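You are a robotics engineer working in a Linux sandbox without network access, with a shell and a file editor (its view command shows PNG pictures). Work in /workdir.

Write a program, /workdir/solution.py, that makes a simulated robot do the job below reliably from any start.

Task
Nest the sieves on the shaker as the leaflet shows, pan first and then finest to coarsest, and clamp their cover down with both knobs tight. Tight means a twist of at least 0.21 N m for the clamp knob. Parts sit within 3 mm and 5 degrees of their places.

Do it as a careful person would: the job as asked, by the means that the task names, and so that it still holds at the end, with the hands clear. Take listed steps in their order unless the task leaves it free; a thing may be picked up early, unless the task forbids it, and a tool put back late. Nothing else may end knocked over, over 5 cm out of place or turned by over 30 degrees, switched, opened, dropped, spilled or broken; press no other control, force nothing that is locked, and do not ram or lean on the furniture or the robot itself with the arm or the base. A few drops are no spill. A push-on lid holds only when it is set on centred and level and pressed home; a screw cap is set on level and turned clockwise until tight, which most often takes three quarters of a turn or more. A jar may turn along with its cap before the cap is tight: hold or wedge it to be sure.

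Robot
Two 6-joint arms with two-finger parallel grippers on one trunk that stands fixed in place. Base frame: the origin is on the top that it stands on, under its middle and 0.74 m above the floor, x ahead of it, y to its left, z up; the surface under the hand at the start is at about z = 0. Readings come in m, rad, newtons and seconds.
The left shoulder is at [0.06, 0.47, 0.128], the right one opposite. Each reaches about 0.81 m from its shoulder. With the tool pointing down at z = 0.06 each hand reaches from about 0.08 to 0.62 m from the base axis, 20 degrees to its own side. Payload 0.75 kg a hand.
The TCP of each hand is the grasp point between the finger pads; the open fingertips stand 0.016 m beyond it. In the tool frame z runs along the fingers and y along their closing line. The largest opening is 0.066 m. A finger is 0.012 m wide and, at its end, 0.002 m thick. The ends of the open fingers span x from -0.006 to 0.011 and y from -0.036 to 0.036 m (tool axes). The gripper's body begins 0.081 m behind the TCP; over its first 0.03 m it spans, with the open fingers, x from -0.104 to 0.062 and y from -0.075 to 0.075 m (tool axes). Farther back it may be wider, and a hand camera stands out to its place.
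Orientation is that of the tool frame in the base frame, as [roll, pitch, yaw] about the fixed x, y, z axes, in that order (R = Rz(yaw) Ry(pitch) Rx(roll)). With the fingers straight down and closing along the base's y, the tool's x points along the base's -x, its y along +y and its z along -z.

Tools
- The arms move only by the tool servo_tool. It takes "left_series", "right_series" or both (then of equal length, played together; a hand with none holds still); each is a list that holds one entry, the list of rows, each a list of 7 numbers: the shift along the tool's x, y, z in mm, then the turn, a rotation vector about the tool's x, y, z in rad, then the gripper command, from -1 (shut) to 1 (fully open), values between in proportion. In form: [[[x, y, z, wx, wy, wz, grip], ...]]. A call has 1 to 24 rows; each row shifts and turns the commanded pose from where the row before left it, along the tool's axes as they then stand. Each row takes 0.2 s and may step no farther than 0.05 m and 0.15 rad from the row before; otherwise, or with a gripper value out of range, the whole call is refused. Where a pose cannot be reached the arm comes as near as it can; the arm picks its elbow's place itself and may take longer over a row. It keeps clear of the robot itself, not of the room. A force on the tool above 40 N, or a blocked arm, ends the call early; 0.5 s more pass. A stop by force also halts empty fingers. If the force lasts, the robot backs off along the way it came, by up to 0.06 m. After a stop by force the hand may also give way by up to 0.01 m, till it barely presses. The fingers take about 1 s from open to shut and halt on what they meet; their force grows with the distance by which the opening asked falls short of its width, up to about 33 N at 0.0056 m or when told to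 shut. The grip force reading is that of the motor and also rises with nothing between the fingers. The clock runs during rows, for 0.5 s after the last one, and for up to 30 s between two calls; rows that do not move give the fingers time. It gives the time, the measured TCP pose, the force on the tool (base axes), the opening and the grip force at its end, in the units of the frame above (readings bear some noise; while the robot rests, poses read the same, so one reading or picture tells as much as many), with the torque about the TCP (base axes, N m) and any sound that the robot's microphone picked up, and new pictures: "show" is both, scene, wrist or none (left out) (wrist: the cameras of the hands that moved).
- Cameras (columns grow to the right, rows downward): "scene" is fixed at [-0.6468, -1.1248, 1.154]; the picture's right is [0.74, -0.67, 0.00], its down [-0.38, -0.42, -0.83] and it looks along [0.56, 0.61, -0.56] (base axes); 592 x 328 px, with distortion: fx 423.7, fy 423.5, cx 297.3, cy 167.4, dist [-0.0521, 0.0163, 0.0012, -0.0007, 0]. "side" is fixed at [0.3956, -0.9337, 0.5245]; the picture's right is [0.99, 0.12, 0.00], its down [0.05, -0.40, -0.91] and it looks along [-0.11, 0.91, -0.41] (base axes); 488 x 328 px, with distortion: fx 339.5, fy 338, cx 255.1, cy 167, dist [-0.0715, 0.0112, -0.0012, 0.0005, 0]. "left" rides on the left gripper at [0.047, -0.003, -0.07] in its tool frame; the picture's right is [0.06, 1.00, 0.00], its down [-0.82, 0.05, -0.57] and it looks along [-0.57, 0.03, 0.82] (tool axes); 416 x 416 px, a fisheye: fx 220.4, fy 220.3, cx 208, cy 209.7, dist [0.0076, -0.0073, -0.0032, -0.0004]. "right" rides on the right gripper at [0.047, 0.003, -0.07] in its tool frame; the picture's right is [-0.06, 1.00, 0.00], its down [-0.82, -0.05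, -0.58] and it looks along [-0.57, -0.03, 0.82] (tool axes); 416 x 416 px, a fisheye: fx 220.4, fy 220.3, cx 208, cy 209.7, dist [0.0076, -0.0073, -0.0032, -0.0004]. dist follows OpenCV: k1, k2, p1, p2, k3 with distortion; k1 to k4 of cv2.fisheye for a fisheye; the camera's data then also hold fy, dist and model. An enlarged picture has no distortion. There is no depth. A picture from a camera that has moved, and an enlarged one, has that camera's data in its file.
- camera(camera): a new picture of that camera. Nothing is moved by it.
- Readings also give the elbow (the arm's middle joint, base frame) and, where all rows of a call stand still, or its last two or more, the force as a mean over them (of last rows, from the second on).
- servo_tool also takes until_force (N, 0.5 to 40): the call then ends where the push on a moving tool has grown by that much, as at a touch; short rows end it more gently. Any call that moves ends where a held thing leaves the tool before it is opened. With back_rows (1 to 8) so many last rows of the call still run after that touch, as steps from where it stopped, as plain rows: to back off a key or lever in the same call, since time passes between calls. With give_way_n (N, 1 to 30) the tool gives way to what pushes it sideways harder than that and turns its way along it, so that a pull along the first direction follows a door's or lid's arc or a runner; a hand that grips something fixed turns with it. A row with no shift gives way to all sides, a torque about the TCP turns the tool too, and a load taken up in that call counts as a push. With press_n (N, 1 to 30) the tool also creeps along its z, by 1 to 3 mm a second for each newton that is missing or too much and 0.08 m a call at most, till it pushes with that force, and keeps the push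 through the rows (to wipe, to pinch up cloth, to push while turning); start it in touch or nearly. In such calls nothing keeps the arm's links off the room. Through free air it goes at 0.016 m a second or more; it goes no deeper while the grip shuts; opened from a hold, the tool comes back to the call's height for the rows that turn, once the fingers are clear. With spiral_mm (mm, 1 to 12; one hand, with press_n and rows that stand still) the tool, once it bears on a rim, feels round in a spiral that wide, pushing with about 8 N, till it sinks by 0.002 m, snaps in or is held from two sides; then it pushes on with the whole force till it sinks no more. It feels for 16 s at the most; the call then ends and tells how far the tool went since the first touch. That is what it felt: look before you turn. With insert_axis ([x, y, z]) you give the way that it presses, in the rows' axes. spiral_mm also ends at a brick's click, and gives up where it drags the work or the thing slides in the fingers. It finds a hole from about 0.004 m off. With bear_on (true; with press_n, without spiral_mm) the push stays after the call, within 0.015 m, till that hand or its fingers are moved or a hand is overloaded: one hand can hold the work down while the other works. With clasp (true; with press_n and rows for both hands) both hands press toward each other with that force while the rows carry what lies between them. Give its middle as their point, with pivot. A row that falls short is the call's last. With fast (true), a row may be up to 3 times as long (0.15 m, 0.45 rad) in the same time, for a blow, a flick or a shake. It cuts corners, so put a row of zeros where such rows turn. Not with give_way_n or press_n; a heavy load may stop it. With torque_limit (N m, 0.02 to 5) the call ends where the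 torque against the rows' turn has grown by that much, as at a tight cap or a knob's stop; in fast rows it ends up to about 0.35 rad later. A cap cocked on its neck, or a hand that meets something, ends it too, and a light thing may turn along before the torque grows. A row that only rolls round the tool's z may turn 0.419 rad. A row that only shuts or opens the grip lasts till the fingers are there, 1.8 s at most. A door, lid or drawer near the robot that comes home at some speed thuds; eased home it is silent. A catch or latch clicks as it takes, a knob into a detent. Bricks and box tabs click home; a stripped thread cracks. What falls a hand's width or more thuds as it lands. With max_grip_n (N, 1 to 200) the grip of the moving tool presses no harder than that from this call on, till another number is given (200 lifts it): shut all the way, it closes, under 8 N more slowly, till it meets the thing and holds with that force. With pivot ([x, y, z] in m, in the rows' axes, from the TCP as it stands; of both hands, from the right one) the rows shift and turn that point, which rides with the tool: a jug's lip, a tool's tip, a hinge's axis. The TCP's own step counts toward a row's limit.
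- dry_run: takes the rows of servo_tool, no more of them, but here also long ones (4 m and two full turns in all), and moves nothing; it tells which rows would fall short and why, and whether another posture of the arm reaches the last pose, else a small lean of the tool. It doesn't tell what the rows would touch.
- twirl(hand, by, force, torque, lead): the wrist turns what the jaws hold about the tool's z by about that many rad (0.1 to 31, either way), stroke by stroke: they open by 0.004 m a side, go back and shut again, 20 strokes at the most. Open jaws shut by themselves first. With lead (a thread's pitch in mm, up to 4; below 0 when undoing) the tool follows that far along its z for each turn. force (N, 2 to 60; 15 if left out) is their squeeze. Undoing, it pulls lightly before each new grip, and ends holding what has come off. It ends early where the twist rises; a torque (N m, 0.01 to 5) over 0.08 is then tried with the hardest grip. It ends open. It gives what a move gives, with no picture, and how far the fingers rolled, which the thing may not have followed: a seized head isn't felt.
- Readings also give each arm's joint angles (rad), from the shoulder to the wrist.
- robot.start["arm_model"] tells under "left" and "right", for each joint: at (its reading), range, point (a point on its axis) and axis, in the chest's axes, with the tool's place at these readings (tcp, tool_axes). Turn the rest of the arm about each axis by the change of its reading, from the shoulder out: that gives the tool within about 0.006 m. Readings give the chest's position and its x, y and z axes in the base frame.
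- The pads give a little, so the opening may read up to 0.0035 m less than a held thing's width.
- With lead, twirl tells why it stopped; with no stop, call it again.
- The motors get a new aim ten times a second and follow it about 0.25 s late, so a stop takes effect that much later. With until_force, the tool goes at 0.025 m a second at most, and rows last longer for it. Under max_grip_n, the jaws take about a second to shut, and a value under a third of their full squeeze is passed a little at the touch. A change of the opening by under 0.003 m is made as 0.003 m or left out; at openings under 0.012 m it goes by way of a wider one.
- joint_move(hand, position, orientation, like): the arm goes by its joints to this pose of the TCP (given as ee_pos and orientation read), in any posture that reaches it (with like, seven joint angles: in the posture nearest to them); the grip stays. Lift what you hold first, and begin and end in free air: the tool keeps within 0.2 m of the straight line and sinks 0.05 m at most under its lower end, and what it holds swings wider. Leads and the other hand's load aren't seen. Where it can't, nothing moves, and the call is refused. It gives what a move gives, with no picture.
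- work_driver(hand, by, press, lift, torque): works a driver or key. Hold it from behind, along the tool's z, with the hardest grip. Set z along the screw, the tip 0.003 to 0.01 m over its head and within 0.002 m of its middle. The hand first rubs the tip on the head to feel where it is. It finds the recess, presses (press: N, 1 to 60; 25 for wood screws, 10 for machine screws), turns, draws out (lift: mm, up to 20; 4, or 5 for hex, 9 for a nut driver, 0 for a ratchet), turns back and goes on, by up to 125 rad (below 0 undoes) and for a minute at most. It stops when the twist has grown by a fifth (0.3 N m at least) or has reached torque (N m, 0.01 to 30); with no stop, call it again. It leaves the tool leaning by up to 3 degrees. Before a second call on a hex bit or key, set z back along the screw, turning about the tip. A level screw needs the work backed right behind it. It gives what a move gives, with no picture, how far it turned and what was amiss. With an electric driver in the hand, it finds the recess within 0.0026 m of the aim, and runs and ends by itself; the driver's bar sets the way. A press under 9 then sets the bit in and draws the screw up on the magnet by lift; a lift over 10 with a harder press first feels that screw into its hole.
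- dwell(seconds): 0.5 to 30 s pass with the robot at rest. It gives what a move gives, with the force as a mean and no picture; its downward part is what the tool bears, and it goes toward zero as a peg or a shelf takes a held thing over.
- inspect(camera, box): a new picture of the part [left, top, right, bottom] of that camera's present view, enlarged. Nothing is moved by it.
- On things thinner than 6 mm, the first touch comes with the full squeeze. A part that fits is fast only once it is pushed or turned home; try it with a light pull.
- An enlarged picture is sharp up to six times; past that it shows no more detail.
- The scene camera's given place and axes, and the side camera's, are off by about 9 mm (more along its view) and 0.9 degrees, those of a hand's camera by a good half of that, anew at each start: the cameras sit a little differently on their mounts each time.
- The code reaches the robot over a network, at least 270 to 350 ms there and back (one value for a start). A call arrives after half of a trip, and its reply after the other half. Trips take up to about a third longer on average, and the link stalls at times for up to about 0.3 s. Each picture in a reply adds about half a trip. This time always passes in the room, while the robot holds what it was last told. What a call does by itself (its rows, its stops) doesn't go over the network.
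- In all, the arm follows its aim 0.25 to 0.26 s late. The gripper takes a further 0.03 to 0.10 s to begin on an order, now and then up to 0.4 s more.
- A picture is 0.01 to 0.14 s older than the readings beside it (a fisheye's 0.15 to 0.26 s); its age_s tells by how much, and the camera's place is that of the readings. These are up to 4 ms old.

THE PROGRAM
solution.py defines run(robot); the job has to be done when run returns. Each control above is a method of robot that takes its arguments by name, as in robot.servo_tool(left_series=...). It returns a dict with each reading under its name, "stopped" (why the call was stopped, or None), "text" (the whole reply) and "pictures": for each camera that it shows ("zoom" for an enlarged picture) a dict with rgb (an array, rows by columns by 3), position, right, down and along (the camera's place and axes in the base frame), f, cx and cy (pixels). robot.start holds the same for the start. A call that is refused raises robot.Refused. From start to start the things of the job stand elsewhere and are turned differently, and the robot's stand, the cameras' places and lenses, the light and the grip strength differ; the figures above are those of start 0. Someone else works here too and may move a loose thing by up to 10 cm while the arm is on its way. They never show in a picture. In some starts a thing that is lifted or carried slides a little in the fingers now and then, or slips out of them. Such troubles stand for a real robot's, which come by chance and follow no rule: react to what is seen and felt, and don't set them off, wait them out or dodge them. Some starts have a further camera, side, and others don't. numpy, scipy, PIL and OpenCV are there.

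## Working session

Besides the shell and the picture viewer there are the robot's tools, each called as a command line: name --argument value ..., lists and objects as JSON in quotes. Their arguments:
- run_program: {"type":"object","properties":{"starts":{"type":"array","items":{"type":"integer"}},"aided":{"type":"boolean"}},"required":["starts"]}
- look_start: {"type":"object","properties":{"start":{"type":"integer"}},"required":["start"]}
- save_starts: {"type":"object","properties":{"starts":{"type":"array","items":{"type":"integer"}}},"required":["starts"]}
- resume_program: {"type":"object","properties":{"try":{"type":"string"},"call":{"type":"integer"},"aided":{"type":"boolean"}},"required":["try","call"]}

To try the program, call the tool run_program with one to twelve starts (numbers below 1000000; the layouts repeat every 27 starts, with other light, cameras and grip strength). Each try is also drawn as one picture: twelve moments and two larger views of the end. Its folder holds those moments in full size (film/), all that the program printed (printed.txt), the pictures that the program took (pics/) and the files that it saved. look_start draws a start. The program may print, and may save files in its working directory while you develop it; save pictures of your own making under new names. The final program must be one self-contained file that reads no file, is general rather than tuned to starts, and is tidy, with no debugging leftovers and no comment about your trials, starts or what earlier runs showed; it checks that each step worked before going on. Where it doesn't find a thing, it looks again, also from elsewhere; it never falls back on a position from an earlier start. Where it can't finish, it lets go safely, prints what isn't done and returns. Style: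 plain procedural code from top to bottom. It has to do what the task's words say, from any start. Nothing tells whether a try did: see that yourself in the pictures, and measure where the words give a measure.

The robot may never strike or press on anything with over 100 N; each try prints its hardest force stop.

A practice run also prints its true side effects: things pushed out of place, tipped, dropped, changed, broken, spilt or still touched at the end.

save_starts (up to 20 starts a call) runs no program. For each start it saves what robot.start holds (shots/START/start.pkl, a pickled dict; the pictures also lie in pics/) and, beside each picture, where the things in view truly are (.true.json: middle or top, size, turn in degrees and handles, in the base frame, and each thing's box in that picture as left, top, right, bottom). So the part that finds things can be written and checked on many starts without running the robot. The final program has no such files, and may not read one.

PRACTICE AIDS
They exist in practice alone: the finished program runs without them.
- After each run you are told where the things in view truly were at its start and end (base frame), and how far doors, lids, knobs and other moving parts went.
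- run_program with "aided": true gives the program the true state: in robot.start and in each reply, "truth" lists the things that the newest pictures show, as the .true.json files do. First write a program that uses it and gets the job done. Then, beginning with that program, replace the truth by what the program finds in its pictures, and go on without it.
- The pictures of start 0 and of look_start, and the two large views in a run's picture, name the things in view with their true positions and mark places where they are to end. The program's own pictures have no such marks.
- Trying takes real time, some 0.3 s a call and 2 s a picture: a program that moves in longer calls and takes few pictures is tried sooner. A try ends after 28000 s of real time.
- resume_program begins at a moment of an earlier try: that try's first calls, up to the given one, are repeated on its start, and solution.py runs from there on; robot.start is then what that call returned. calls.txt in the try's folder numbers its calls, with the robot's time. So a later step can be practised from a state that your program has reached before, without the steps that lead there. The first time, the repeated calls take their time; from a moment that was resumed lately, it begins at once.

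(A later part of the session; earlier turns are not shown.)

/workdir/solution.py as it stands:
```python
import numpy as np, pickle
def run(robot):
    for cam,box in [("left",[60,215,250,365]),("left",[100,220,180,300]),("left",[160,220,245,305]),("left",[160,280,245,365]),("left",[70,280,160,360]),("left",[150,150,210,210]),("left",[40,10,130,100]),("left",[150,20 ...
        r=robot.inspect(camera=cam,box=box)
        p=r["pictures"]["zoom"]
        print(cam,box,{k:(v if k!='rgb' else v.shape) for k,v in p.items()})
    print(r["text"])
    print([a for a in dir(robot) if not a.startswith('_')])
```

View /workdir/v/a.png

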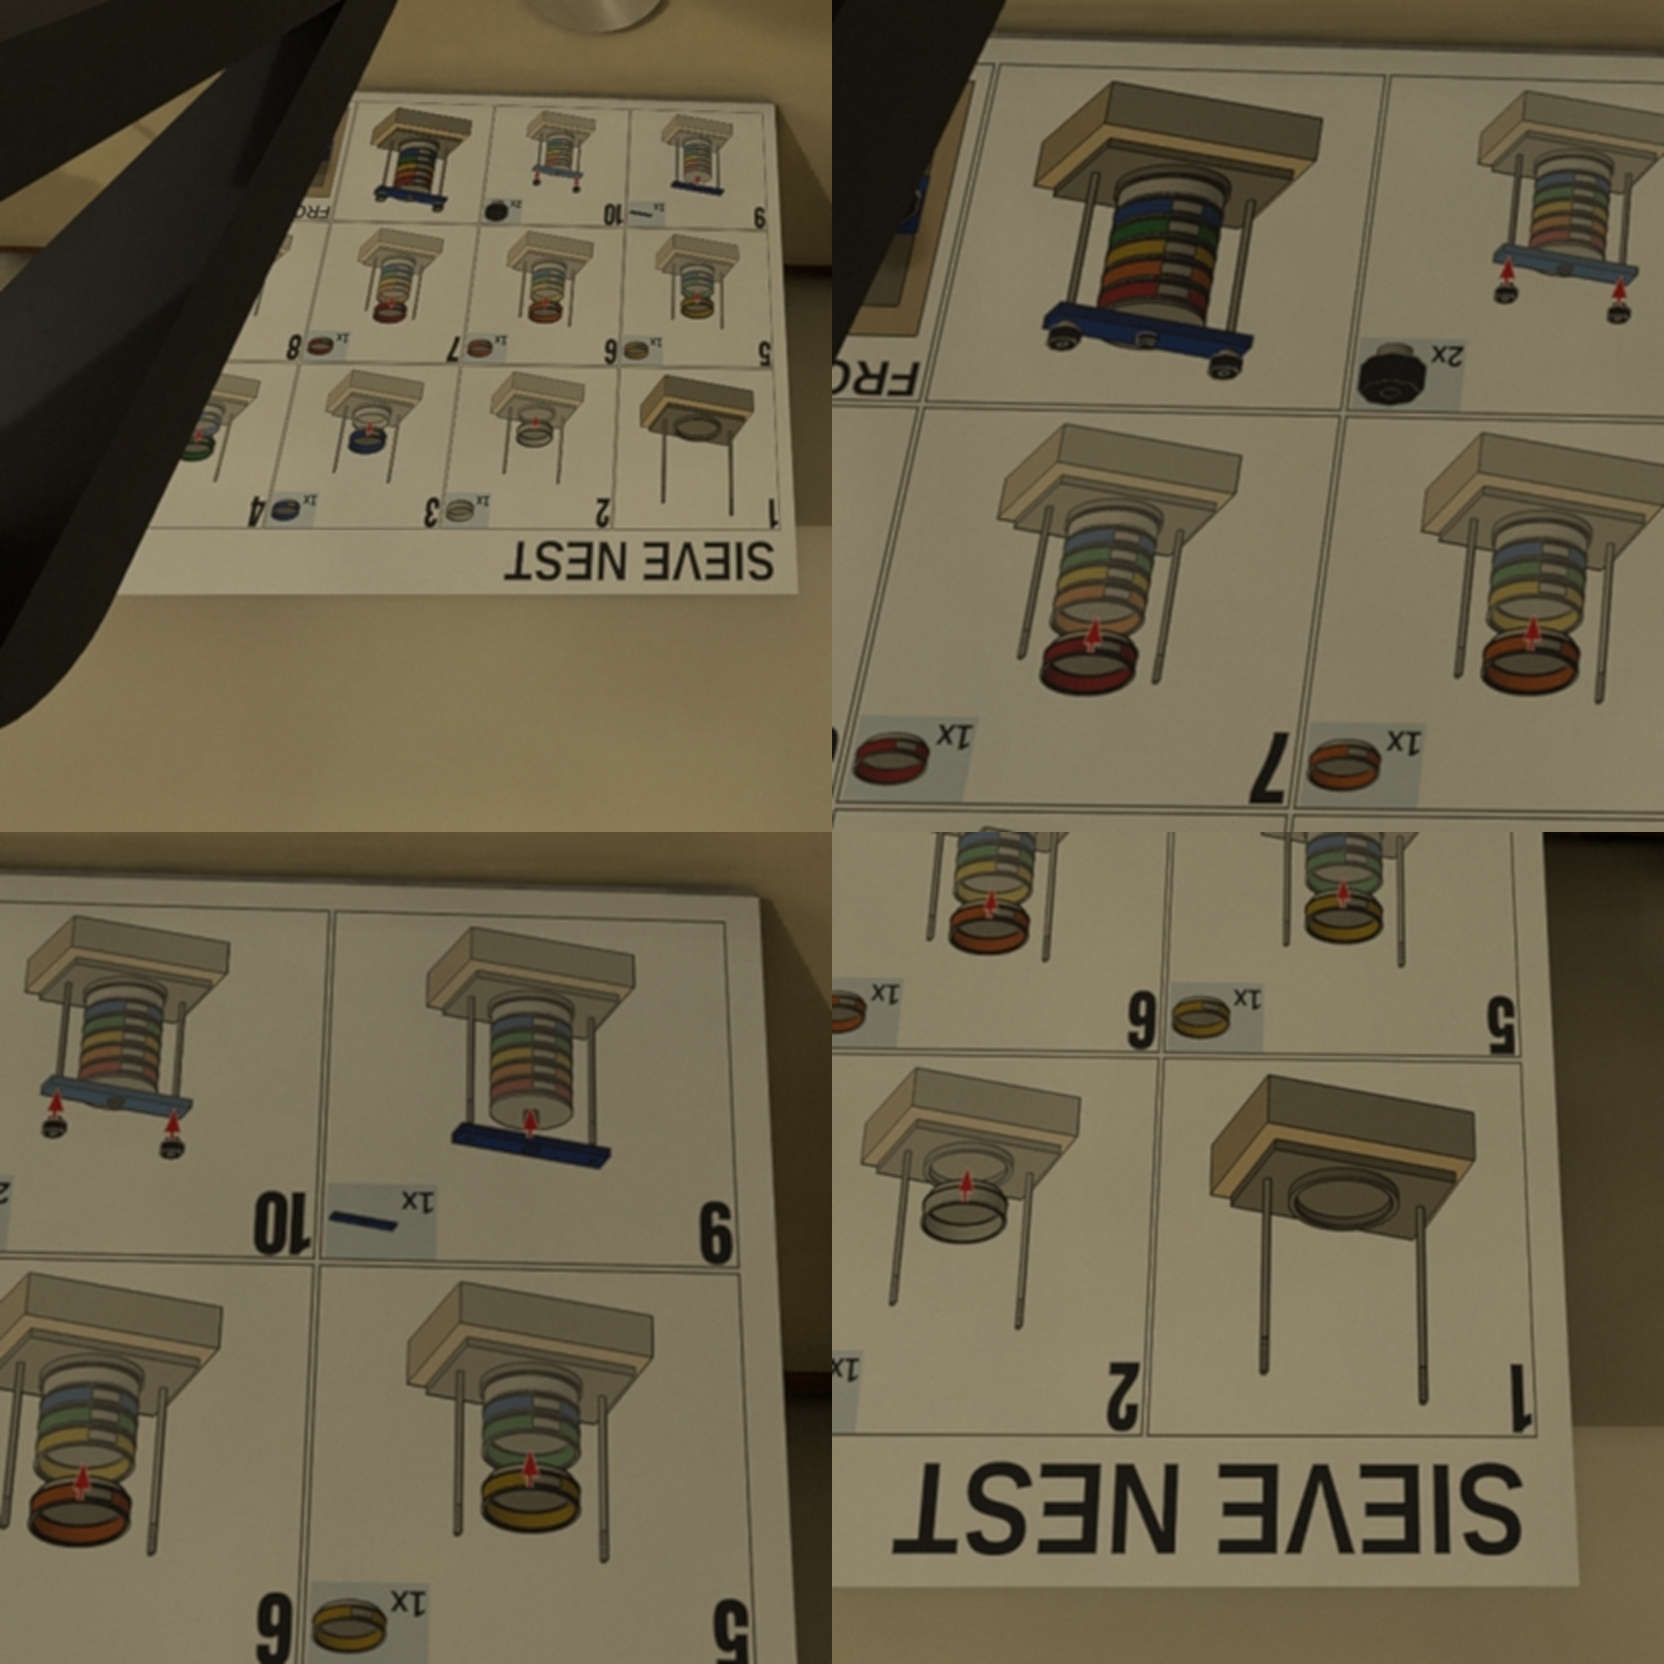

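View /workdir/v/b.png

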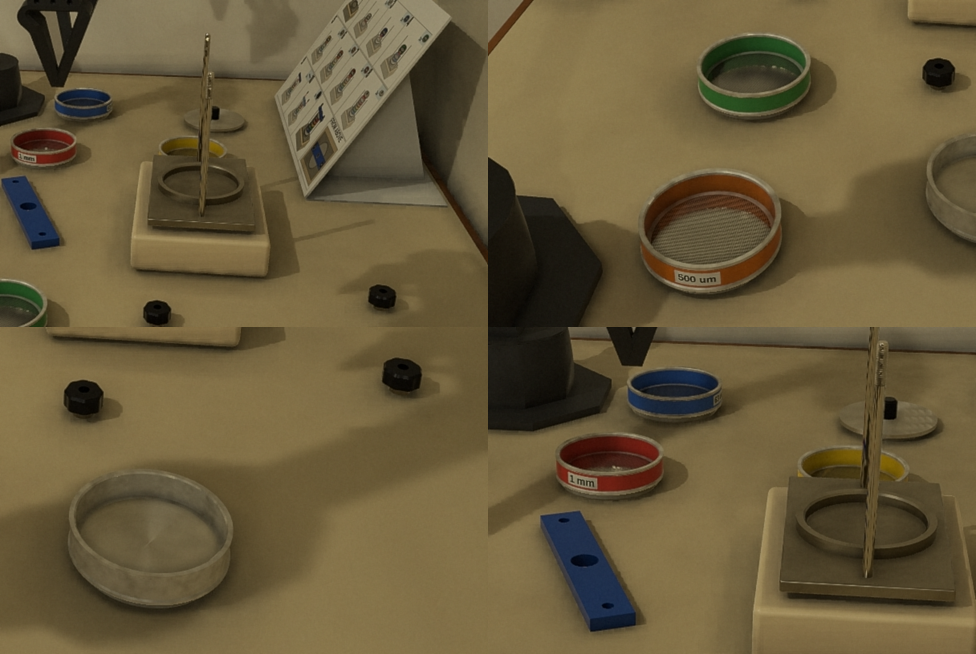

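View /workdir/v/c.png

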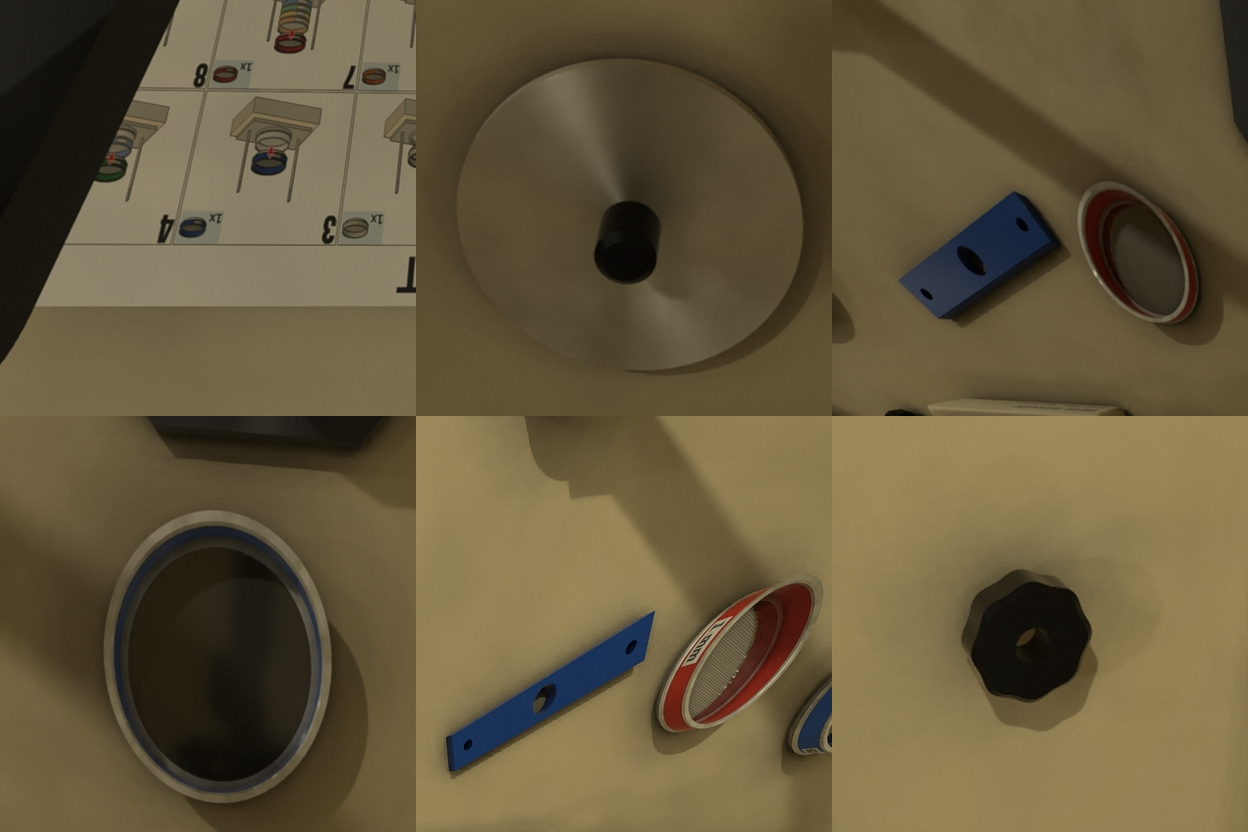

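```bash
cd /workdir; mkdir -p dev; cat > dev/base0.py <<'EOF'
import numpy as np, pickle, os, sys, time
from scipy.spatial.transform import Rotation as Rot
np.set_printoptions(precision=4, suppress=True, linewidth=200)
def pose(r,h):
    return np.array(r[h+"_ee_pos"]), Rot.from_euler("xyz", r[h+"_orientation"]).as_matrix()
def down(yaw=0.0):
    return Rot.from_euler("z",yaw).as_matrix()@np.diag([-1.,1,-1])
def rows_between(p0,R0,p1,R1,grip,step=0.03,astep=0.12,n=None):
    w=Rot.from_matrix(R0.T@R1).as_rotvec()
    if n is None: n=max(1,int(np.ceil(max(np.linalg.norm(p1-p0)/step,np.linalg.norm(w)/astep))))
    rows=[];R=R0
    for i in range(n):
        rows.append([*(R.T@(p1-p0)/n*1000).tolist(),*(w/n).tolist(),grip])
        R=R@Rot.from_rotvec(w/n).as_matrix()
    return rows
EOF
cat dev/base0.py > solution.py; cat >> solution.py <<'EOF'
def run(robot):
    print(os.getcwd(), os.listdir('.'))
    r=robot.start
    h="right"
    def go(rows,**k):
        return robot.servo_tool(**{h+"_series":[rows]},**k)
    def show(tag,r):
        p,R=pose(r,h)
        print(tag,r["clock"],p*1000,np.degrees(Rot.from_matrix(R@down().T).as_rotvec()),r[h+"_force"],r[h+"_joint angles"],r["stopped"])
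    show("start",r)
    for i in range(3):
        r=go([[0,0,0,0,0,0,1]]);show("zero",r)
    print(r["text"]); print(r.keys())
    p,R=pose(r,h)
    p1=np.array([0.33,-0.05,0.2]);R1=down()
    r=go(rows_between(p,R,p1,R1,1));show("moved",r)
    r=robot.dwell(seconds=1);show("dwell",r)
    for ax in range(3):
        for s in [1]*8+[-1]*12:
            row=[0,0,0,0,0,0,1];row[ax]=s
            r=go([row]);show(f"ax{ax} {s}",r)
    for ax in range(3):
        for s in [10,10,-10,-10]:
            row=[0,0,0,0,0,0,1];row[ax]=s
            r=go([row]);show(f"ax{ax} {s}",r)
    r=robot.dry_run(right_series=[[[100,0,0,0,0,0,1],[-700,0,0,0,0,0,1]]]);print(r)
EOF
```

```text
(no output)
```

run_program --starts '[0]'

```text
start 0: the program ran to its end; ended at 83 s after 78 calls; force stops 0; side effects: none; picture: runs/005_start0/film.png
truly, at the start (base frame, m): catch pan middle [0.436, -0.324, 0.015], turned 111.0 degrees; nesting sieve middle [0.24, 0.456, 0.015], turned 79.0 degrees; nesting sieve middle [0.224, -0.197, 0.015], turned 163.0 degrees; nesting sieve middle [0.428, 0.247, 0.015], turned -105.0 degrees; nesting sieve middle [0.233, -0.393, 0.015], turned 3.0 degrees; nesting sieve middle [0.201, 0.254, 0.015], turned -22.0 degrees; nest cover middle [0.467, 0.433, 0.015], turned -65.0 degrees; clamp bar middle [0.21, 0.064, 0.006], turned 113.0 degrees; clamp knob middle [0.635, -0.11, 0.011], turned -145.0 degrees; clamp knob middle [0.39, -0.17, 0.011], turned 71.0 degrees
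truly, at the end (base frame, m): catch pan middle [0.436, -0.324, 0.015], turned 111.0 degrees; nesting sieve middle [0.24, 0.456, 0.015], turned 79.0 degrees; nesting sieve middle [0.224, -0.197, 0.015], turned 163.0 degrees; nesting sieve middle [0.428, 0.247, 0.015], turned -105.0 degrees; nesting sieve middle [0.233, -0.393, 0.015], turned 3.0 degrees; nesting sieve middle [0.201, 0.254, 0.015], turned -22.0 degrees; nest cover middle [0.467, 0.433, 0.015], turned -65.0 degrees; clamp bar middle [0.21, 0.064, 0.006], turned 113.0 degrees; clamp knob middle [0.635, -0.11, 0.011], turned -145.0 degrees; clamp knob middle [0.39, -0.17, 0.011], turned 71.0 degrees
 ] [-0.6, -0.2, -4.8] [0.993, 0.541, 0.0, 0.911, -0.005, 1.714, 0.995] None
ax2 -1 67.1 [333.9 -52.7 193.4] [-1.1219  0.4031 -0.2019] [-1.7, -2.5, -3.0] [0.993, 0.541, 0.0, 0.901, -0.005, 1.721, 0.995] None
ax2 -1 68.2 [333.8 -53.  193.7] [-1.2364  0.4033 -0.2015] [-4.0, -3.3, -5.2] [0.993, 0.543, 0.0, 0.899, -0.005, 1.723, 0.995] None
ax2 -1 69.2 [333.6 -53.1 194.5] [-1.2937  0.4034 -0.2013] [-2.5, -3.5, -4.5] [0.993, 0.543, 0.0, 0.895, -0.005, 1.728, 0.995] None
ax2 -1 70.2 [333.3 -53.2 196. ] [-1.1791  0.4032 -0.2017] [-2.9, -4.1, -4.9] [0.991, 0.541, 0.0, 0.892, -0.005, 1.731, 0.995] None
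ax0 10 71.2 [327.6 -52.8 194.6] [-1.1791  0.4032 -0.2017] [8.8, 13.3, 4.0] [1.002, 0.527, 0.0, 0.922, -0.005, 1.716, 1.004] None
ax0 10 72.4 [317.4 -52.4 194.8] [-1.1795  0.402  -0.0871] [9.0, 13.9, 5.4] [1.021, 0.503, 0.0, 0.962, -0.005, 1.7, 1.021] None
ax0 -10 73.5 [321.8 -53.6 200.6] [-0.6641  0.1151 -0.0906] [-5.6, -8.9, -5.4] [1.012, 0.503, 0.0, 0.942, -0.005, 1.709, 1.012] None
ax0 -10 74.5 [331.7 -54.6 203. ] [-0.4926 -0.1132 -0.3209] [-8.2, -11.8, -5.4] [0.993, 0.52, 0.0, 0.902, -0.005, 1.724, 0.997] None
ax1 10 75.5 [336.1 -45.9 203.9] [-0.4926 -0.1132 -0.3209] [-7.8, -13.7, -6.0] [0.997, 0.572, 0.0, 0.812, -0.005, 1.765, 1.0] None
ax1 10 76.6 [334.3 -35.3 202.9] [-0.4923  0.0004 -0.0913] [-7.4, -14.4, -5.9] [1.009, 0.62, 0.0, 0.733, -0.005, 1.796, 1.011] None
ax1 -10 77.6 [331.9 -39.3 194.5] [-1.2941  0.4021 -0.0867] [9.5, 16.0, 4.2] [1.009, 0.599, 0.0, 0.798, -0.005, 1.768, 1.009] None
ax1 -10 78.7 [333.8 -50.5 196. ] [-1.1791  0.4032 -0.2017] [8.7, 14.4, 4.4] [0.995, 0.555, 0.0, 0.867, -0.005, 1.742, 0.997] None
ax2 10 79.7 [333.7 -51.3 185.4] [-1.2937  0.4034 -0.2013] [9.3, 14.1, 4.0] [0.993, 0.545, 0.0, 0.922, -0.005, 1.698, 0.997] None
ax2 10 80.7 [334.1 -51.2 175.6] [-1.1791  0.4032 -0.2017] [8.9, 14.1, 3.6] [0.993, 0.541, 0.0, 0.96, -0.005, 1.663, 0.997] None
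ax2 -10 81.7 [333.4 -51.8 184.4] [-1.4081  0.5182 -0.1995] [-2.0, -2.3, -4.4] [0.993, 0.543, 0.0, 0.927, -0.005, 1.696, 0.997] None
ax2 -10 82.8 [333.3 -52.2 194.6] [-1.2935  0.518  -0.2   ] [-2.5, -2.9, -4.6] [0.993, 0.545, 0.0, 0.89, -0.005, 1.73, 0.995] None
{'stopped': None, 'text': 'right hand would fall short: row 2 (row 2: the arm is stretched; short by 0.531 m and 0.0 rad; no clear posture reaches the last pose from here)', 'right hand would fall short': 'row 2 (row 2: the arm is stretched; short by 0.531 m and 0.0 rad; no clear posture reaches the last pose from here)', 'pictures': {}}
```

```bash
cd /workdir; cat runs/005*/printed.txt
```

```text
/workdir/runs/005_start0 ['.link', 'solution.py', 'printed.txt', 'pics']
start 0.0 [ 313.9 -277.4  325.3] [-0.7213  0.8023 -0.0289] [-0.2, 0.8, 0.2] [0.649, -0.073, 0.0, 1.328, -0.002, 1.906, 0.648] None
zero 0.9 [ 313.9 -277.3  325.2] [-0.7213  0.8023 -0.0289] [1.2, 1.2, 1.4] [0.649, -0.073, 0.0, 1.328, -0.002, 1.906, 0.648] None
zero 2.0 [ 313.8 -277.4  325.2] [-0.7213  0.8023 -0.0289] [0.9, 2.0, 1.0] [0.649, -0.073, 0.0, 1.328, -0.002, 1.906, 0.648] None
zero 3.0 [ 313.8 -277.4  325.1] [-0.7213  0.8023 -0.0289] [0.8, 1.2, 1.4] [0.649, -0.073, 0.0, 1.328, -0.002, 1.906, 0.648] None
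clock: 3.0
left_ee_pos: [0.2999, 0.4698, 0.3244]
left_orientation: [3.14, -0.017, -3.14]
left_force: [-1.3, 0.6, -2.0]
left_mean force: [-1.49, 0.18, -1.55]
left_wrist_torque: [-0.04, -0.07, 0.01]
left_gripper_width: 0.066
left_grasp_force: 0.1
left_joint angles: [0.003, -0.333, 0.0, 1.588, -0.002, 1.904, 0.003]
left_elbow: [0.0182, 0.47, 0.4309]
right_ee_pos: [0.3138, -0.2774, 0.3251]
right_orientation: [-3.129, -0.014, 3.141]
right_force: [0.8, 1.2, 1.4]
right_mean force: [0.72, 1.47, 1.63]
right_wrist_torque: [-0.07, -0.06, -0.04]
right_gripper_width: 0.066
right_grasp_force: 0.1
right_joint angles: [0.649, -0.073, 0.0, 1.328, -0.002, 1.906, 0.648]
right_elbow: [0.09, -0.4468, 0.432]
right joints allow a turn about the tool's z of: [2.269, -3.665]
chest position: [0.0001, -0.0001, 0.128]
chest axes: [[1.0, 0.0, 0.0], [0.0, 1.0, 0.0], [0.0, 0.0, 1.0]]
dict_keys(['stopped', 'text', 'clock', 'left_ee_pos', 'left_orientation', 'left_force', 'left_mean force', 'left_wrist_torque', 'left_gripper_width', 'left_grasp_force', 'left_joint angles', 'left_elbow', 'right_ee_pos', 'right_orientation', 'right_force', 'right_mean force', 'right_wrist_torque', 'right_gripper_width', 'right_grasp_force', 'right_joint angles', 'right_elbow', "right joints allow a turn about the tool's z of", 'chest position', 'chest axes', 'pictures'])
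moved 5.7 [331.2 -51.4 199.4] [-0.4922  0.115  -0.0908] [-7.1, -12.0, -5.9] [0.998, 0.532, 0.0, 0.895, -0.003, 1.723, 0.998] None
dwell 7.5 [331.4 -50.7 199.7] [-0.3777  0.0003 -0.0913] [-6.5, -11.7, -5.3] [0.998, 0.534, 0.0, 0.89, -0.003, 1.723, 0.998] None
ax0 1 8.5 [331.4 -50.6 199.7] [-0.3777  0.0007 -0.2058] [-1.5, -5.1, -1.7] [0.998, 0.534, 0.0, 0.892, -0.003, 1.723, 1.0] None
ax0 1 9.6 [331.2 -50.4 199.5] [-0.435   0.0012 -0.3204] [2.0, 3.2, 2.4] [0.998, 0.534, 0.0, 0.892, -0.003, 1.721, 1.002] None
ax0 1 10.6 [330.9 -50.5 198. ] [-0.4923  0.0014 -0.3204] [4.8, 6.4, 3.9] [1.0, 0.534, 0.0, 0.899, -0.003, 1.717, 1.002] None
ax0 1 11.6 [329.  -49.6 196.9] [-0.6067  0.1157 -0.2052] [5.5, 7.1, 3.9] [1.002, 0.532, 0.0, 0.902, -0.003, 1.716, 1.005] None
ax0 1 12.7 [328.5 -50.7 193.1] [-0.8929  0.2881 -0.2036] [7.3, 12.1, 3.5] [1.004, 0.532, 0.0, 0.916, -0.003, 1.709, 1.005] None
ax0 1 13.7 [328.  -50.4 193.1] [-0.8929  0.2881 -0.2036] [5.4, 8.8, 1.6] [1.004, 0.532, 0.0, 0.918, -0.003, 1.709, 1.007] None
ax0 1 14.8 [327.7 -50.1 193.3] [-0.8929  0.2881 -0.2036] [5.9, 8.7, 1.9] [1.005, 0.531, 0.0, 0.918, -0.003, 1.709, 1.007] None
ax0 1 15.8 [326.4 -49.6 193.3] [-0.8929  0.2881 -0.2036] [6.5, 7.6, 2.7] [1.007, 0.531, 0.0, 0.918, -0.003, 1.709, 1.011] None
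ax0 -1 16.8 [326.3 -49.6 193.4] [-0.8929  0.2881 -0.2036] [3.5, 4.6, 1.1] [1.009, 0.531, 0.0, 0.918, -0.003, 1.709, 1.011] None
ax0 -1 17.9 [326.2 -49.5 193.5] [-0.8929  0.2881 -0.2036] [1.3, 2.5, -1.1] [1.009, 0.531, 0.0, 0.918, -0.003, 1.709, 1.011] None
ax0 -1 19.0 [326.2 -49.5 193.7] [-0.8929  0.2881 -0.2036] [-0.4, -0.1, -1.8] [1.009, 0.531, 0.0, 0.916, -0.003, 1.71, 1.011] None
ax0 -1 20.0 [326.2 -49.4 193.8] [-0.893   0.2308 -0.2041] [-0.4, -0.1, -1.4] [1.009, 0.531, 0.0, 0.916, -0.003, 1.71, 1.011] None
ax0 -1 21.0 [326.2 -49.4 194.6] [-0.893   0.2308 -0.2041] [-5.1, -7.7, -5.5] [1.009, 0.531, 0.0, 0.913, -0.003, 1.712, 1.011] None
ax0 -1 22.1 [326.4 -49.4 195.4] [-0.8932  0.2299 -0.0895] [-5.2, -7.2, -4.6] [1.009, 0.532, 0.0, 0.911, -0.003, 1.716, 1.009] None
ax0 -1 23.1 [326.8 -49.1 196.9] [-0.6642  0.1145  0.024 ] [-4.7, -6.7, -3.2] [1.007, 0.532, 0.0, 0.904, -0.003, 1.717, 1.007] None
ax0 -1 24.2 [327.9 -49.  197.6] [-0.6068  0.1151 -0.0906] [-8.1, -10.3, -4.8] [1.007, 0.532, 0.0, 0.901, -0.003, 1.717, 1.005] None
ax0 -1 25.2 [328.4 -49.  199.3] [-0.4923  0.0004 -0.0913] [-8.1, -12.0, -5.6] [1.005, 0.532, 0.0, 0.894, -0.003, 1.723, 1.005] None
ax0 -1 26.3 [329.2 -49.1 199.4] [-0.4923  0.0004 -0.0913] [-7.8, -12.2, -4.9] [1.004, 0.534, 0.0, 0.892, -0.003, 1.723, 1.004] None
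ax0 -1 27.3 [330.8 -49.9 199.2] [-0.4923  0.0004 -0.0913] [-8.4, -11.9, -5.0] [1.0, 0.536, 0.0, 0.89, -0.005, 1.723, 1.0] None
ax0 -1 28.3 [331.8 -50.  199.3] [-0.4923  0.0004 -0.0913] [-7.9, -12.5, -5.9] [0.998, 0.538, 0.0, 0.887, -0.005, 1.724, 0.998] None
ax1 1 29.4 [332.3 -49.5 199.3] [-0.4923  0.0004 -0.0913] [-8.5, -11.8, -6.3] [0.998, 0.541, 0.0, 0.881, -0.005, 1.726, 0.998] None
ax1 1 30.5 [333.  -48.7 199.2] [-0.4924 -0.1142 -0.0917] [-7.9, -13.5, -5.3] [0.998, 0.546, 0.0, 0.871, -0.005, 1.73, 0.998] None
ax1 1 31.5 [333.5 -47.7 198.8] [-0.4923  0.0004 -0.0913] [-9.8, -13.2, -6.3] [0.998, 0.553, 0.0, 0.862, -0.005, 1.733, 0.998] None
ax1 1 32.6 [333.9 -46.9 198.5] [-0.4923  0.0004 -0.0913] [-7.8, -12.8, -4.7] [0.998, 0.557, 0.0, 0.855, -0.005, 1.737, 0.998] None
ax1 1 33.6 [334.6 -45.9 198.4] [-0.4923  0.0004 -0.0913] [-8.1, -13.5, -5.7] [0.998, 0.562, 0.0, 0.848, -0.005, 1.738, 0.998] None
ax1 1 34.7 [335.3 -45.3 198.4] [-0.4923  0.0004 -0.0913] [-8.4, -13.3, -5.4] [0.998, 0.569, 0.0, 0.838, -0.005, 1.744, 0.998] None
ax1 1 35.7 [335.7 -44.  199. ] [-0.4923  0.0004 -0.0913] [-8.3, -13.9, -5.4] [0.998, 0.576, 0.0, 0.822, -0.005, 1.752, 0.998] None
ax1 1 36.7 [335.8 -43.8 198.7] [-0.4923  0.0004 -0.0913] [-8.3, -13.8, -5.5] [0.998, 0.578, 0.0, 0.82, -0.005, 1.752, 0.998] None
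ax1 -1 37.8 [335.8 -43.7 198.7] [-0.4923  0.0004 -0.0913] [-4.9, -8.4, -3.4] [0.998, 0.578, 0.0, 0.82, -0.005, 1.752, 0.998] None
ax1 -1 38.8 [335.7 -43.7 198.6] [-0.4923  0.0004 -0.0913] [2.9, 4.5, 3.2] [0.998, 0.578, 0.0, 0.82, -0.005, 1.751, 0.998] None
ax1 -1 39.8 [335.8 -43.8 198.1] [-0.4923  0.0004 -0.0913] [4.8, 5.2, 3.9] [0.998, 0.578, 0.0, 0.822, -0.005, 1.749, 1.0] None
ax1 -1 40.9 [335.5 -44.4 196.8] [-0.7214  0.1152 -0.0905] [5.9, 9.9, 4.0] [0.998, 0.576, 0.0, 0.829, -0.005, 1.749, 1.0] None
ax1 -1 41.9 [335.4 -44.9 194.4] [-0.8932  0.2299 -0.0895] [7.6, 11.5, 5.2] [0.998, 0.576, 0.0, 0.838, -0.005, 1.744, 1.0] None
ax1 -1 43.0 [334.6 -45.7 190.8] [-1.2937  0.4034 -0.2013] [10.0, 15.5, 3.8] [0.998, 0.574, 0.0, 0.853, -0.005, 1.737, 1.0] None
ax1 -1 44.0 [334.5 -45.9 190.5] [-1.2937  0.4034 -0.2013] [10.1, 15.6, 4.8] [0.998, 0.572, 0.0, 0.857, -0.005, 1.735, 1.0] None
ax1 -1 45.1 [334.3 -46.2 190.4] [-1.2364  0.4033 -0.2015] [9.9, 16.4, 3.9] [0.998, 0.571, 0.0, 0.86, -0.005, 1.733, 1.0] None
ax1 -1 46.2 [333.8 -47.5 190.2] [-1.2368  0.402  -0.0869] [9.0, 16.7, 4.4] [0.998, 0.562, 0.0, 0.874, -0.005, 1.726, 0.998] None
ax1 -1 47.2 [333.1 -48.9 190.3] [-1.2368  0.402  -0.0869] [8.6, 15.5, 4.5] [0.998, 0.555, 0.0, 0.887, -0.005, 1.723, 0.998] None
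ax1 -1 48.3 [333.  -49.4 190.1] [-1.2941  0.4021 -0.0867] [9.1, 15.7, 3.8] [0.997, 0.553, 0.0, 0.892, -0.005, 1.721, 0.998] None
ax1 -1 49.3 [333.4 -50.3 191. ] [-1.1795  0.402  -0.0871] [8.5, 15.6, 4.2] [0.995, 0.55, 0.0, 0.894, -0.005, 1.719, 0.995] None
ax2 1 50.3 [333.4 -51.4 190. ] [-1.2937  0.4034 -0.2013] [9.4, 14.9, 4.4] [0.995, 0.548, 0.0, 0.902, -0.005, 1.716, 0.995] None
ax2 1 51.3 [333.6 -51.2 190.1] [-1.1791  0.4032 -0.2017] [7.5, 13.3, 4.1] [0.995, 0.546, 0.0, 0.902, -0.005, 1.714, 0.995] None
ax2 1 52.4 [333.7 -51.2 188.1] [-1.1791  0.4032 -0.2017] [7.8, 11.7, 2.6] [0.995, 0.546, 0.0, 0.911, -0.005, 1.709, 0.995] None
ax2 1 53.4 [333.9 -51.1 188.2] [-1.1791  0.4032 -0.2017] [8.9, 13.1, 4.5] [0.993, 0.545, 0.0, 0.911, -0.005, 1.707, 0.995] None
ax2 1 54.4 [334.1 -50.9 187.9] [-1.1221  0.2885 -0.203 ] [8.9, 13.8, 3.4] [0.993, 0.545, 0.0, 0.913, -0.005, 1.703, 0.995] None
ax2 1 55.5 [333.8 -51.5 184.9] [-1.1791  0.4032 -0.2017] [8.7, 14.5, 4.5] [0.993, 0.545, 0.0, 0.925, -0.005, 1.696, 0.995] None
ax2 1 56.5 [334.  -51.3 185. ] [-1.1219  0.4031 -0.2019] [7.5, 12.5, 3.5] [0.993, 0.543, 0.0, 0.925, -0.005, 1.693, 0.995] None
ax2 1 57.5 [334.1 -51.1 184.6] [-1.1221  0.2885 -0.203 ] [8.3, 13.2, 4.0] [0.993, 0.543, 0.0, 0.927, -0.005, 1.691, 0.995] None
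ax2 -1 58.6 [334.2 -51.2 184.6] [-1.1221  0.2885 -0.203 ] [7.5, 12.5, 3.2] [0.993, 0.543, 0.0, 0.927, -0.005, 1.691, 0.995] None
ax2 -1 59.6 [333.9 -51.7 184.8] [-1.2364  0.4033 -0.2015] [2.6, 5.2, -1.4] [0.993, 0.543, 0.0, 0.927, -0.005, 1.693, 0.995] None
ax2 -1 60.7 [333.3 -52.3 185. ] [-1.2936  0.4607 -0.2007] [0.4, 2.7, -2.5] [0.993, 0.543, 0.0, 0.927, -0.005, 1.696, 0.995] None
ax2 -1 61.8 [333.2 -53.1 185.7] [-1.5226  0.5757 -0.1982] [-0.3, -1.5, -4.9] [0.993, 0.543, 0.0, 0.925, -0.005, 1.703, 0.995] None
ax2 -1 62.8 [333.3 -52.7 186.6] [-1.4081  0.5182 -0.1995] [-0.1, 1.1, -3.6] [0.993, 0.543, 0.0, 0.923, -0.005, 1.703, 0.995] None
ax2 -1 63.8 [333.1 -53.3 187.5] [-1.5226  0.5757 -0.1982] [-1.4, -1.6, -4.6] [0.993, 0.541, 0.0, 0.92, -0.005, 1.707, 0.995] None
ax2 -1 64.9 [333.6 -52.8 189.8] [-1.2935  0.518  -0.2   ] [-2.0, -3.1, -4.3] [0.993, 0.543, 0.0, 0.911, -0.005, 1.712, 0.995] None
ax2 -1 65.9 [333.6 -52.9 190.1] [-1.2935  0.518  -0.2   ] [-0.6, -0.2, -4.8] [0.993, 0.541, 0.0, 0.911, -0.005, 1.714, 0.995] None
ax2 -1 67.1 [333.9 -52.7 193.4] [-1.1219  0.4031 -0.2019] [-1.7, -2.5, -3.0] [0.993, 0.541, 0.0, 0.901, -0.005, 1.721, 0.995] None
ax2 -1 68.2 [333.8 -53.  193.7] [-1.2364  0.4033 -0.2015] [-4.0, -3.3, -5.2] [0.993, 0.543, 0.0, 0.899, -0.005, 1.723, 0.995] None
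ax2 -1 69.2 [333.6 -53.1 194.5] [-1.2937  0.4034 -0.2013] [-2.5, -3.5, -4.5] [0.993, 0.543, 0.0, 0.895, -0.005, 1.728, 0.995] None
ax2 -1 70.2 [333.3 -53.2 196. ] [-1.1791  0.4032 -0.2017] [-2.9, -4.1, -4.9] [0.991, 0.541, 0.0, 0.892, -0.005, 1.731, 0.995] None
ax0 10 71.2 [327.6 -52.8 194.6] [-1.1791  0.4032 -0.2017] [8.8, 13.3, 4.0] [1.002, 0.527, 0.0, 0.922, -0.005, 1.716, 1.004] None
ax0 10 72.4 [317.4 -52.4 194.8] [-1.1795  0.402  -0.0871] [9.0, 13.9, 5.4] [1.021, 0.503, 0.0, 0.962, -0.005, 1.7, 1.021] None
ax0 -10 73.5 [321.8 -53.6 200.6] [-0.6641  0.1151 -0.0906] [-5.6, -8.9, -5.4] [1.012, 0.503, 0.0, 0.942, -0.005, 1.709, 1.012] None
ax0 -10 74.5 [331.7 -54.6 203. ] [-0.4926 -0.1132 -0.3209] [-8.2, -11.8, -5.4] [0.993, 0.52, 0.0, 0.902, -0.005, 1.724, 0.997] None
ax1 10 75.5 [336.1 -45.9 203.9] [-0.4926 -0.1132 -0.3209] [-7.8, -13.7, -6.0] [0.997, 0.572, 0.0, 0.812, -0.005, 1.765, 1.0] None
ax1 10 76.6 [334.3 -35.3 202.9] [-0.4923  0.0004 -0.0913] [-7.4, -14.4, -5.9] [1.009, 0.62, 0.0, 0.733, -0.005, 1.796, 1.011] None
ax1 -10 77.6 [331.9 -39.3 194.5] [-1.2941  0.4021 -0.0867] [9.5, 16.0, 4.2] [1.009, 0.599, 0.0, 0.798, -0.005, 1.768, 1.009] None
ax1 -10 78.7 [333.8 -50.5 196. ] [-1.1791  0.4032 -0.2017] [8.7, 14.4, 4.4] [0.995, 0.555, 0.0, 0.867, -0.005, 1.742, 0.997] None
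ax2 10 79.7 [333.7 -51.3 185.4] [-1.2937  0.4034 -0.2013] [9.3, 14.1, 4.0] [0.993, 0.545, 0.0, 0.922, -0.005, 1.698, 0.997] None
ax2 10 80.7 [334.1 -51.2 175.6] [-1.1791  0.4032 -0.2017] [8.9, 14.1, 3.6] [0.993, 0.541, 0.0, 0.96, -0.005, 1.663, 0.997] None
ax2 -10 81.7 [333.4 -51.8 184.4] [-1.4081  0.5182 -0.1995] [-2.0, -2.3, -4.4] [0.993, 0.543, 0.0, 0.927, -0.005, 1.696, 0.997] None
ax2 -10 82.8 [333.3 -52.2 194.6] [-1.2935  0.518  -0.2   ] [-2.5, -2.9, -4.6] [0.993, 0.545, 0.0, 0.89, -0.005, 1.73, 0.995] None
{'stopped': None, 'text': 'right hand would fall short: row 2 (row 2: the arm is stretched; short by 0.531 m and 0.0 rad; no clear posture reaches the last pose from here)', 'right hand would fall short': 'row 2 (row 2: the arm is stretched; short by 0.531 m and 0.0 rad; no clear posture reaches the last pose from here)', 'pictures': {}}
```

```bash
cd /workdir; cat > dev/base1.py <<'EOF'
import numpy as np, pickle, os, sys, time, cv2
from scipy.spatial.transform import Rotation as Rot
np.set_printoptions(precision=4, suppress=True, linewidth=200)
LOG=open("log.txt","a")
def log(*a):
    print(*a,file=LOG,flush=True)
def rot(v): return Rot.from_rotvec(v).as_matrix()
def rvec(R): return Rot.from_matrix(R).as_rotvec()
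def pose(r,h):
    return np.array(r[h+"_ee_pos"]), Rot.from_euler("xyz", r[h+"_orientation"]).as_matrix()
def down(yaw=0.0):
    return rot([0,0,yaw])@np.diag([-1.,1,-1])
JI=[0,1,3,4,5,6]
class Kin:
    def __init__(s,start,h):
        m=start["arm_model"][h]
        s.at=np.array(m["at"])[JI]; s.rng=np.array(m["range"])[JI]
        s.pt=np.array(m["point"])[JI]+np.array(start["chest position"]); s.ax=np.array(m["axis"])[JI]
        s.ax/=np.linalg.norm(s.ax,axis=1)[:,None]
        s.tcp=np.array(m["tcp"])+np.array(start["chest position"])
        U,_,V=np.linalg.svd(np.array(m["tool_axes"]).T); s.R=U@V
    def fk(s,q):
        R=np.eye(3);t=np.zeros(3);ax=[];pt=[]
        for j in range(6):
            ax.append(R@s.ax[j]);pt.append(R@s.pt[j]+t)
            Q=rot(s.ax[j]*(q[j]-s.at[j]))
            t=t+R@(s.pt[j]-Q@s.pt[j]);R=R@Q
        p=R@s.tcp+t;ax=np.array(ax)
        J=np.vstack([np.cross(ax,p-np.array(pt)).T,ax.T])
        return p,R@s.R,J
    def ik(s,p,R,q):
        q=np.array(q,float)
        for i in range(60):
            p0,R0,J=s.fk(q)
            e=np.r_[p-p0,rvec(R@R0.T)]
            if np.abs(e).max()<1e-7: break
            d=np.linalg.solve(J.T@J+1e-6*np.eye(6),J.T@e)
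            q+=d*min(1,0.3/np.abs(d).max())
        return q,np.abs(e).max()
class Bot:
    def __init__(s,robot):
        s.robot=robot;s.r=robot.start;s.cmd={h:pose(s.r,h) for h in("left","right")};s.grip={"left":1,"right":1}
        s.kin={h:Kin(robot.start,h) for h in s.cmd};s.rec=[]
    def q(s,h): return np.array(s.r[h+"_joint angles"])[JI]
    def path(s,h,poses,**k):
        p0,R0=s.cmd[h];rows=[]
        for p1,R1 in poses:
            rows.append([*(R0.T@(p1-p0)*1000).tolist(),*rvec(R0.T@R1).tolist(),s.grip[h]]);p0,R0=p1,R1
        for i in range(0,len(rows),24):
            s.r=s.robot.servo_tool(**{h+"_series":[rows[i:i+24]]},**k)
            if s.r["stopped"]: log("STOP",s.r["stopped"]); s.cmd[h]=pose(s.r,h); return s.r
        s.cmd[h]=(p0,R0);return s.r
    def line(s,a,b,step=0.03,astep=0.12):
        w=rvec(b[1]@a[1].T);n=max(1,int(np.ceil(max(np.linalg.norm(b[0]-a[0])/step,np.linalg.norm(w)/astep))))
        return [(a[0]+(b[0]-a[0])*i/n,rot(w*i/n)@a[1]) for i in range(1,n+1)]
    def go(s,h,p,R,**k):
        return s.path(h,s.line(s.cmd[h],(np.array(p,float),R)),**k)
    def jgo(s,h,p,R,**k):
        K=s.kin[h];q0,_=K.ik(*s.cmd[h],s.q(h));q=q0
        for a in s.line(s.cmd[h],(np.array(p,float),R)): q,e=K.ik(*a,q)
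        log("jgo",h,q,e)
        n=int(np.ceil(np.abs(q-q0).max()/0.05))+1
        return s.path(h,[K.fk(q0+(q-q0)*i/n)[:2] for i in range(1,n+1)],**k)
    def keep(s,tag,r,cam):
        p=dict(r["pictures"][cam]);p["tag"]=tag;p["read"]={k:v for k,v in s.r.items() if k not in("pictures","text")};p["truth"]=r.get("truth");s.rec.append(p)
        pickle.dump(s.rec,open("rec.pkl","wb"));return p
    def pic(s,cam,tag=""):
        return s.keep(tag,s.robot.camera(camera=cam),cam)
    def zoom(s,cam,box,tag=""):
        return s.keep(tag,s.robot.inspect(camera=cam,box=[int(b) for b in box]),"zoom")
def project(p,X):
    X=np.atleast_2d(X)-p["position"];c=X@np.array([p["right"],p["down"],p["along"]]).T
    if p.get("model")=="fisheye":
        r=np.hypot(c[:,0],c[:,1]);th=np.arctan2(r,c[:,2]);k=p["dist"]
        td=th*(1+k[0]*th**2+k[1]*th**4+k[2]*th**6+k[3]*th**8);xy=c[:,:2]*(td/np.maximum(r,1e-12))[:,None]
    else:
        xy=c[:,:2]/c[:,2:]
        if p.get("model")=="radial":
            k=p["dist"];r2=(xy**2).sum(1);x,y=xy.T;g=1+k[0]*r2+k[1]*r2**2+k[4]*r2**3
            xy=np.c_[x*g+2*k[2]*x*y+k[3]*(r2+2*x*x),y*g+k[2]*(r2+2*y*y)+2*k[3]*x*y]
    return xy*[p["f"],p.get("fy",p["f"])]+[p["cx"],p["cy"]]
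CAMT=np.array([0.047,0,-0.07])
def tool_for_view(target,dist,az,el,off=0.35):
    """camera at dist from target, seen from azimuth az (direction of view), looking down by el; target appears off rad above the picture's middle"""
    d=np.array([np.cos(az)*np.cos(el),np.sin(az)*np.cos(el),-np.sin(el)])
    pitch=(np.pi/2-el)-(0.607-off)
    R=rot([0,0,az])@rot([0,-pitch,0])@np.diag([-1.,1,-1])
    return np.array(target)-d*dist-R@CAMT,R
EOF
cat dev/base1.py > solution.py; cat >> solution.py <<'EOF'
def around(B,cam,X,half,tag):
    p=B.pic(cam,tag);u=project(p,X)[0];log(tag,u)
    u=np.clip(u,half,416-half)
    B.zoom(cam,[u[0]-half,u[1]-half,u[0]+half,u[1]+half],tag)
def run(robot):
    B=Bot(robot);h="right"
    S=np.array([0.45,0.035,0.06])
    B.go(h,[0.30,-0.1,0.33],down(0.3))
    B.go(h,[0.36,0.03,0.30],down(0.0));around(B,h,S,70,"shaker top")
    B.go(h,[0.30,0.03,0.20],down(0.0));around(B,h,S,70,"shaker top2")
    B.go(h,*tool_for_view([0.45,0.03,0.2],0.3,0.2,0.5));around(B,h,[0.45,0.03,0.2],90,"shaker front")
    B.go(h,[0.25,-0.15,0.25],down(0.3))
    B.go(h,*tool_for_view([0.39,-0.17,0.01],0.2,0.7,0.5));around(B,h,[0.39,-0.17,0.01],35,"knob")
    B.go(h,[0.25,-0.25,0.2],down(0.3))
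    B.go(h,*tool_for_view([0.436,-0.324,0.015],0.22,0.2,0.5));around(B,h,[0.436,-0.324,0.015],70,"pan")
    B.go(h,[0.25,-0.25,0.2],down(0.3))
    B.go(h,[0.44,-0.324,0.1],down(0.0));around(B,h,[0.436,-0.324,0.015],90,"pan top")
    B.go(h,[0.3,-0.25,0.2],down(0.3))
    B.go(h,[0.23,-0.197,0.1],down(0.0));around(B,h,[0.224,-0.197,0.015],90,"green top")
    B.go(h,[0.3,-0.3,0.25],down(0.0))
    for yaw in (0,1.57):
        B.go(h,[0.3,-0.3,0.25],down(yaw))
        p=B.pic("side");u=project(p,[0.3,-0.3,0.36])[0]
        B.zoom("side",[u[0]-110,max(u[1]-75,0),u[0]+110,max(u[1]-75,0)+150],"hand")
EOF
```

```text
(no output)
```

run_program --starts '[0]' --aided true

```text
start 0: the program ran to its end; ended at 41 s after 33 calls; force stops 0; side effects: none; picture: runs/006_start0/film.png
truly, at the start (base frame, m): catch pan middle [0.436, -0.324, 0.015], turned 111.0 degrees; nesting sieve middle [0.24, 0.456, 0.015], turned 79.0 degrees; nesting sieve middle [0.224, -0.197, 0.015], turned 163.0 degrees; nesting sieve middle [0.428, 0.247, 0.015], turned -105.0 degrees; nesting sieve middle [0.233, -0.393, 0.015], turned 3.0 degrees; nesting sieve middle [0.201, 0.254, 0.015], turned -22.0 degrees; nest cover middle [0.467, 0.433, 0.015], turned -65.0 degrees; clamp bar middle [0.21, 0.064, 0.006], turned 113.0 degrees; clamp knob middle [0.635, -0.11, 0.011], turned -145.0 degrees; clamp knob middle [0.39, -0.17, 0.011], turned 71.0 degrees
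truly, at the end (base frame, m): catch pan middle [0.436, -0.324, 0.015], turned 111.0 degrees; nesting sieve middle [0.24, 0.456, 0.015], turned 79.0 degrees; nesting sieve middle [0.224, -0.197, 0.015], turned 163.0 degrees; nesting sieve middle [0.428, 0.247, 0.015], turned -105.0 degrees; nesting sieve middle [0.233, -0.393, 0.015], turned 3.0 degrees; nesting sieve middle [0.201, 0.254, 0.015], turned -22.0 degrees; nest cover middle [0.467, 0.433, 0.015], turned -65.0 degrees; clamp bar middle [0.21, 0.064, 0.006], turned 113.0 degrees; clamp knob middle [0.635, -0.11, 0.011], turned -145.0 degrees; clamp knob middle [0.39, -0.17, 0.011], turned 71.0 degrees
```

```bash
cd /workdir; cat runs/006*/log.txt; cat > dev/sheet.py <<'EOF'
import sys,pickle,cv2,numpy as np
def sheet(ims,out,cols=4,size=416,labels=None):
    t=[]
    for k,i in enumerate(ims):
        s=size/max(i.shape[:2]);i=cv2.resize(i,None,fx=s,fy=s,interpolation=cv2.INTER_CUBIC if s>1 else cv2.INTER_AREA)
        c=np.zeros((size,size,3),np.uint8);c[:i.shape[0],:i.shape[1]]=i[:size,:size]
        if labels: cv2.putText(c,str(labels[k]),(3,14),0,0.5,(255,255,0),1)
        t.append(c)
    while len(t)%cols: t.append(np.zeros_like(t[0]))
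    cv2.imwrite(out,np.vstack([np.hstack(t[i:i+cols]) for i in range(0,len(t),cols)])[...,::-1])
if __name__=="__main__":
    rec=pickle.load(open(sys.argv[1]+"/rec.pkl","rb"))
    idx=eval(sys.argv[2]) if len(sys.argv)>2 else range(len(rec))
    sheet([rec[i]["rgb"] for i in idx],"v/a.png",int(sys.argv[3]) if len(sys.argv)>3 else 4,int(sys.argv[4]) if len(sys.argv)>4 else 416,[f"{i} {rec[i]['tag']}" for i in idx])
EOF
python3 dev/sheet.py runs/006* "list(range(14))+[15,17]"
```

```text
shaker top [258.7613 197.7705]
shaker top2 [271.8214 273.2493]
shaker front [249.3171 188.5502]
knob [231.1078 191.9234]
pan [278.2296 171.5942]
pan top [334.9282 203.9756]
green top [356.2354 212.075 ]
```

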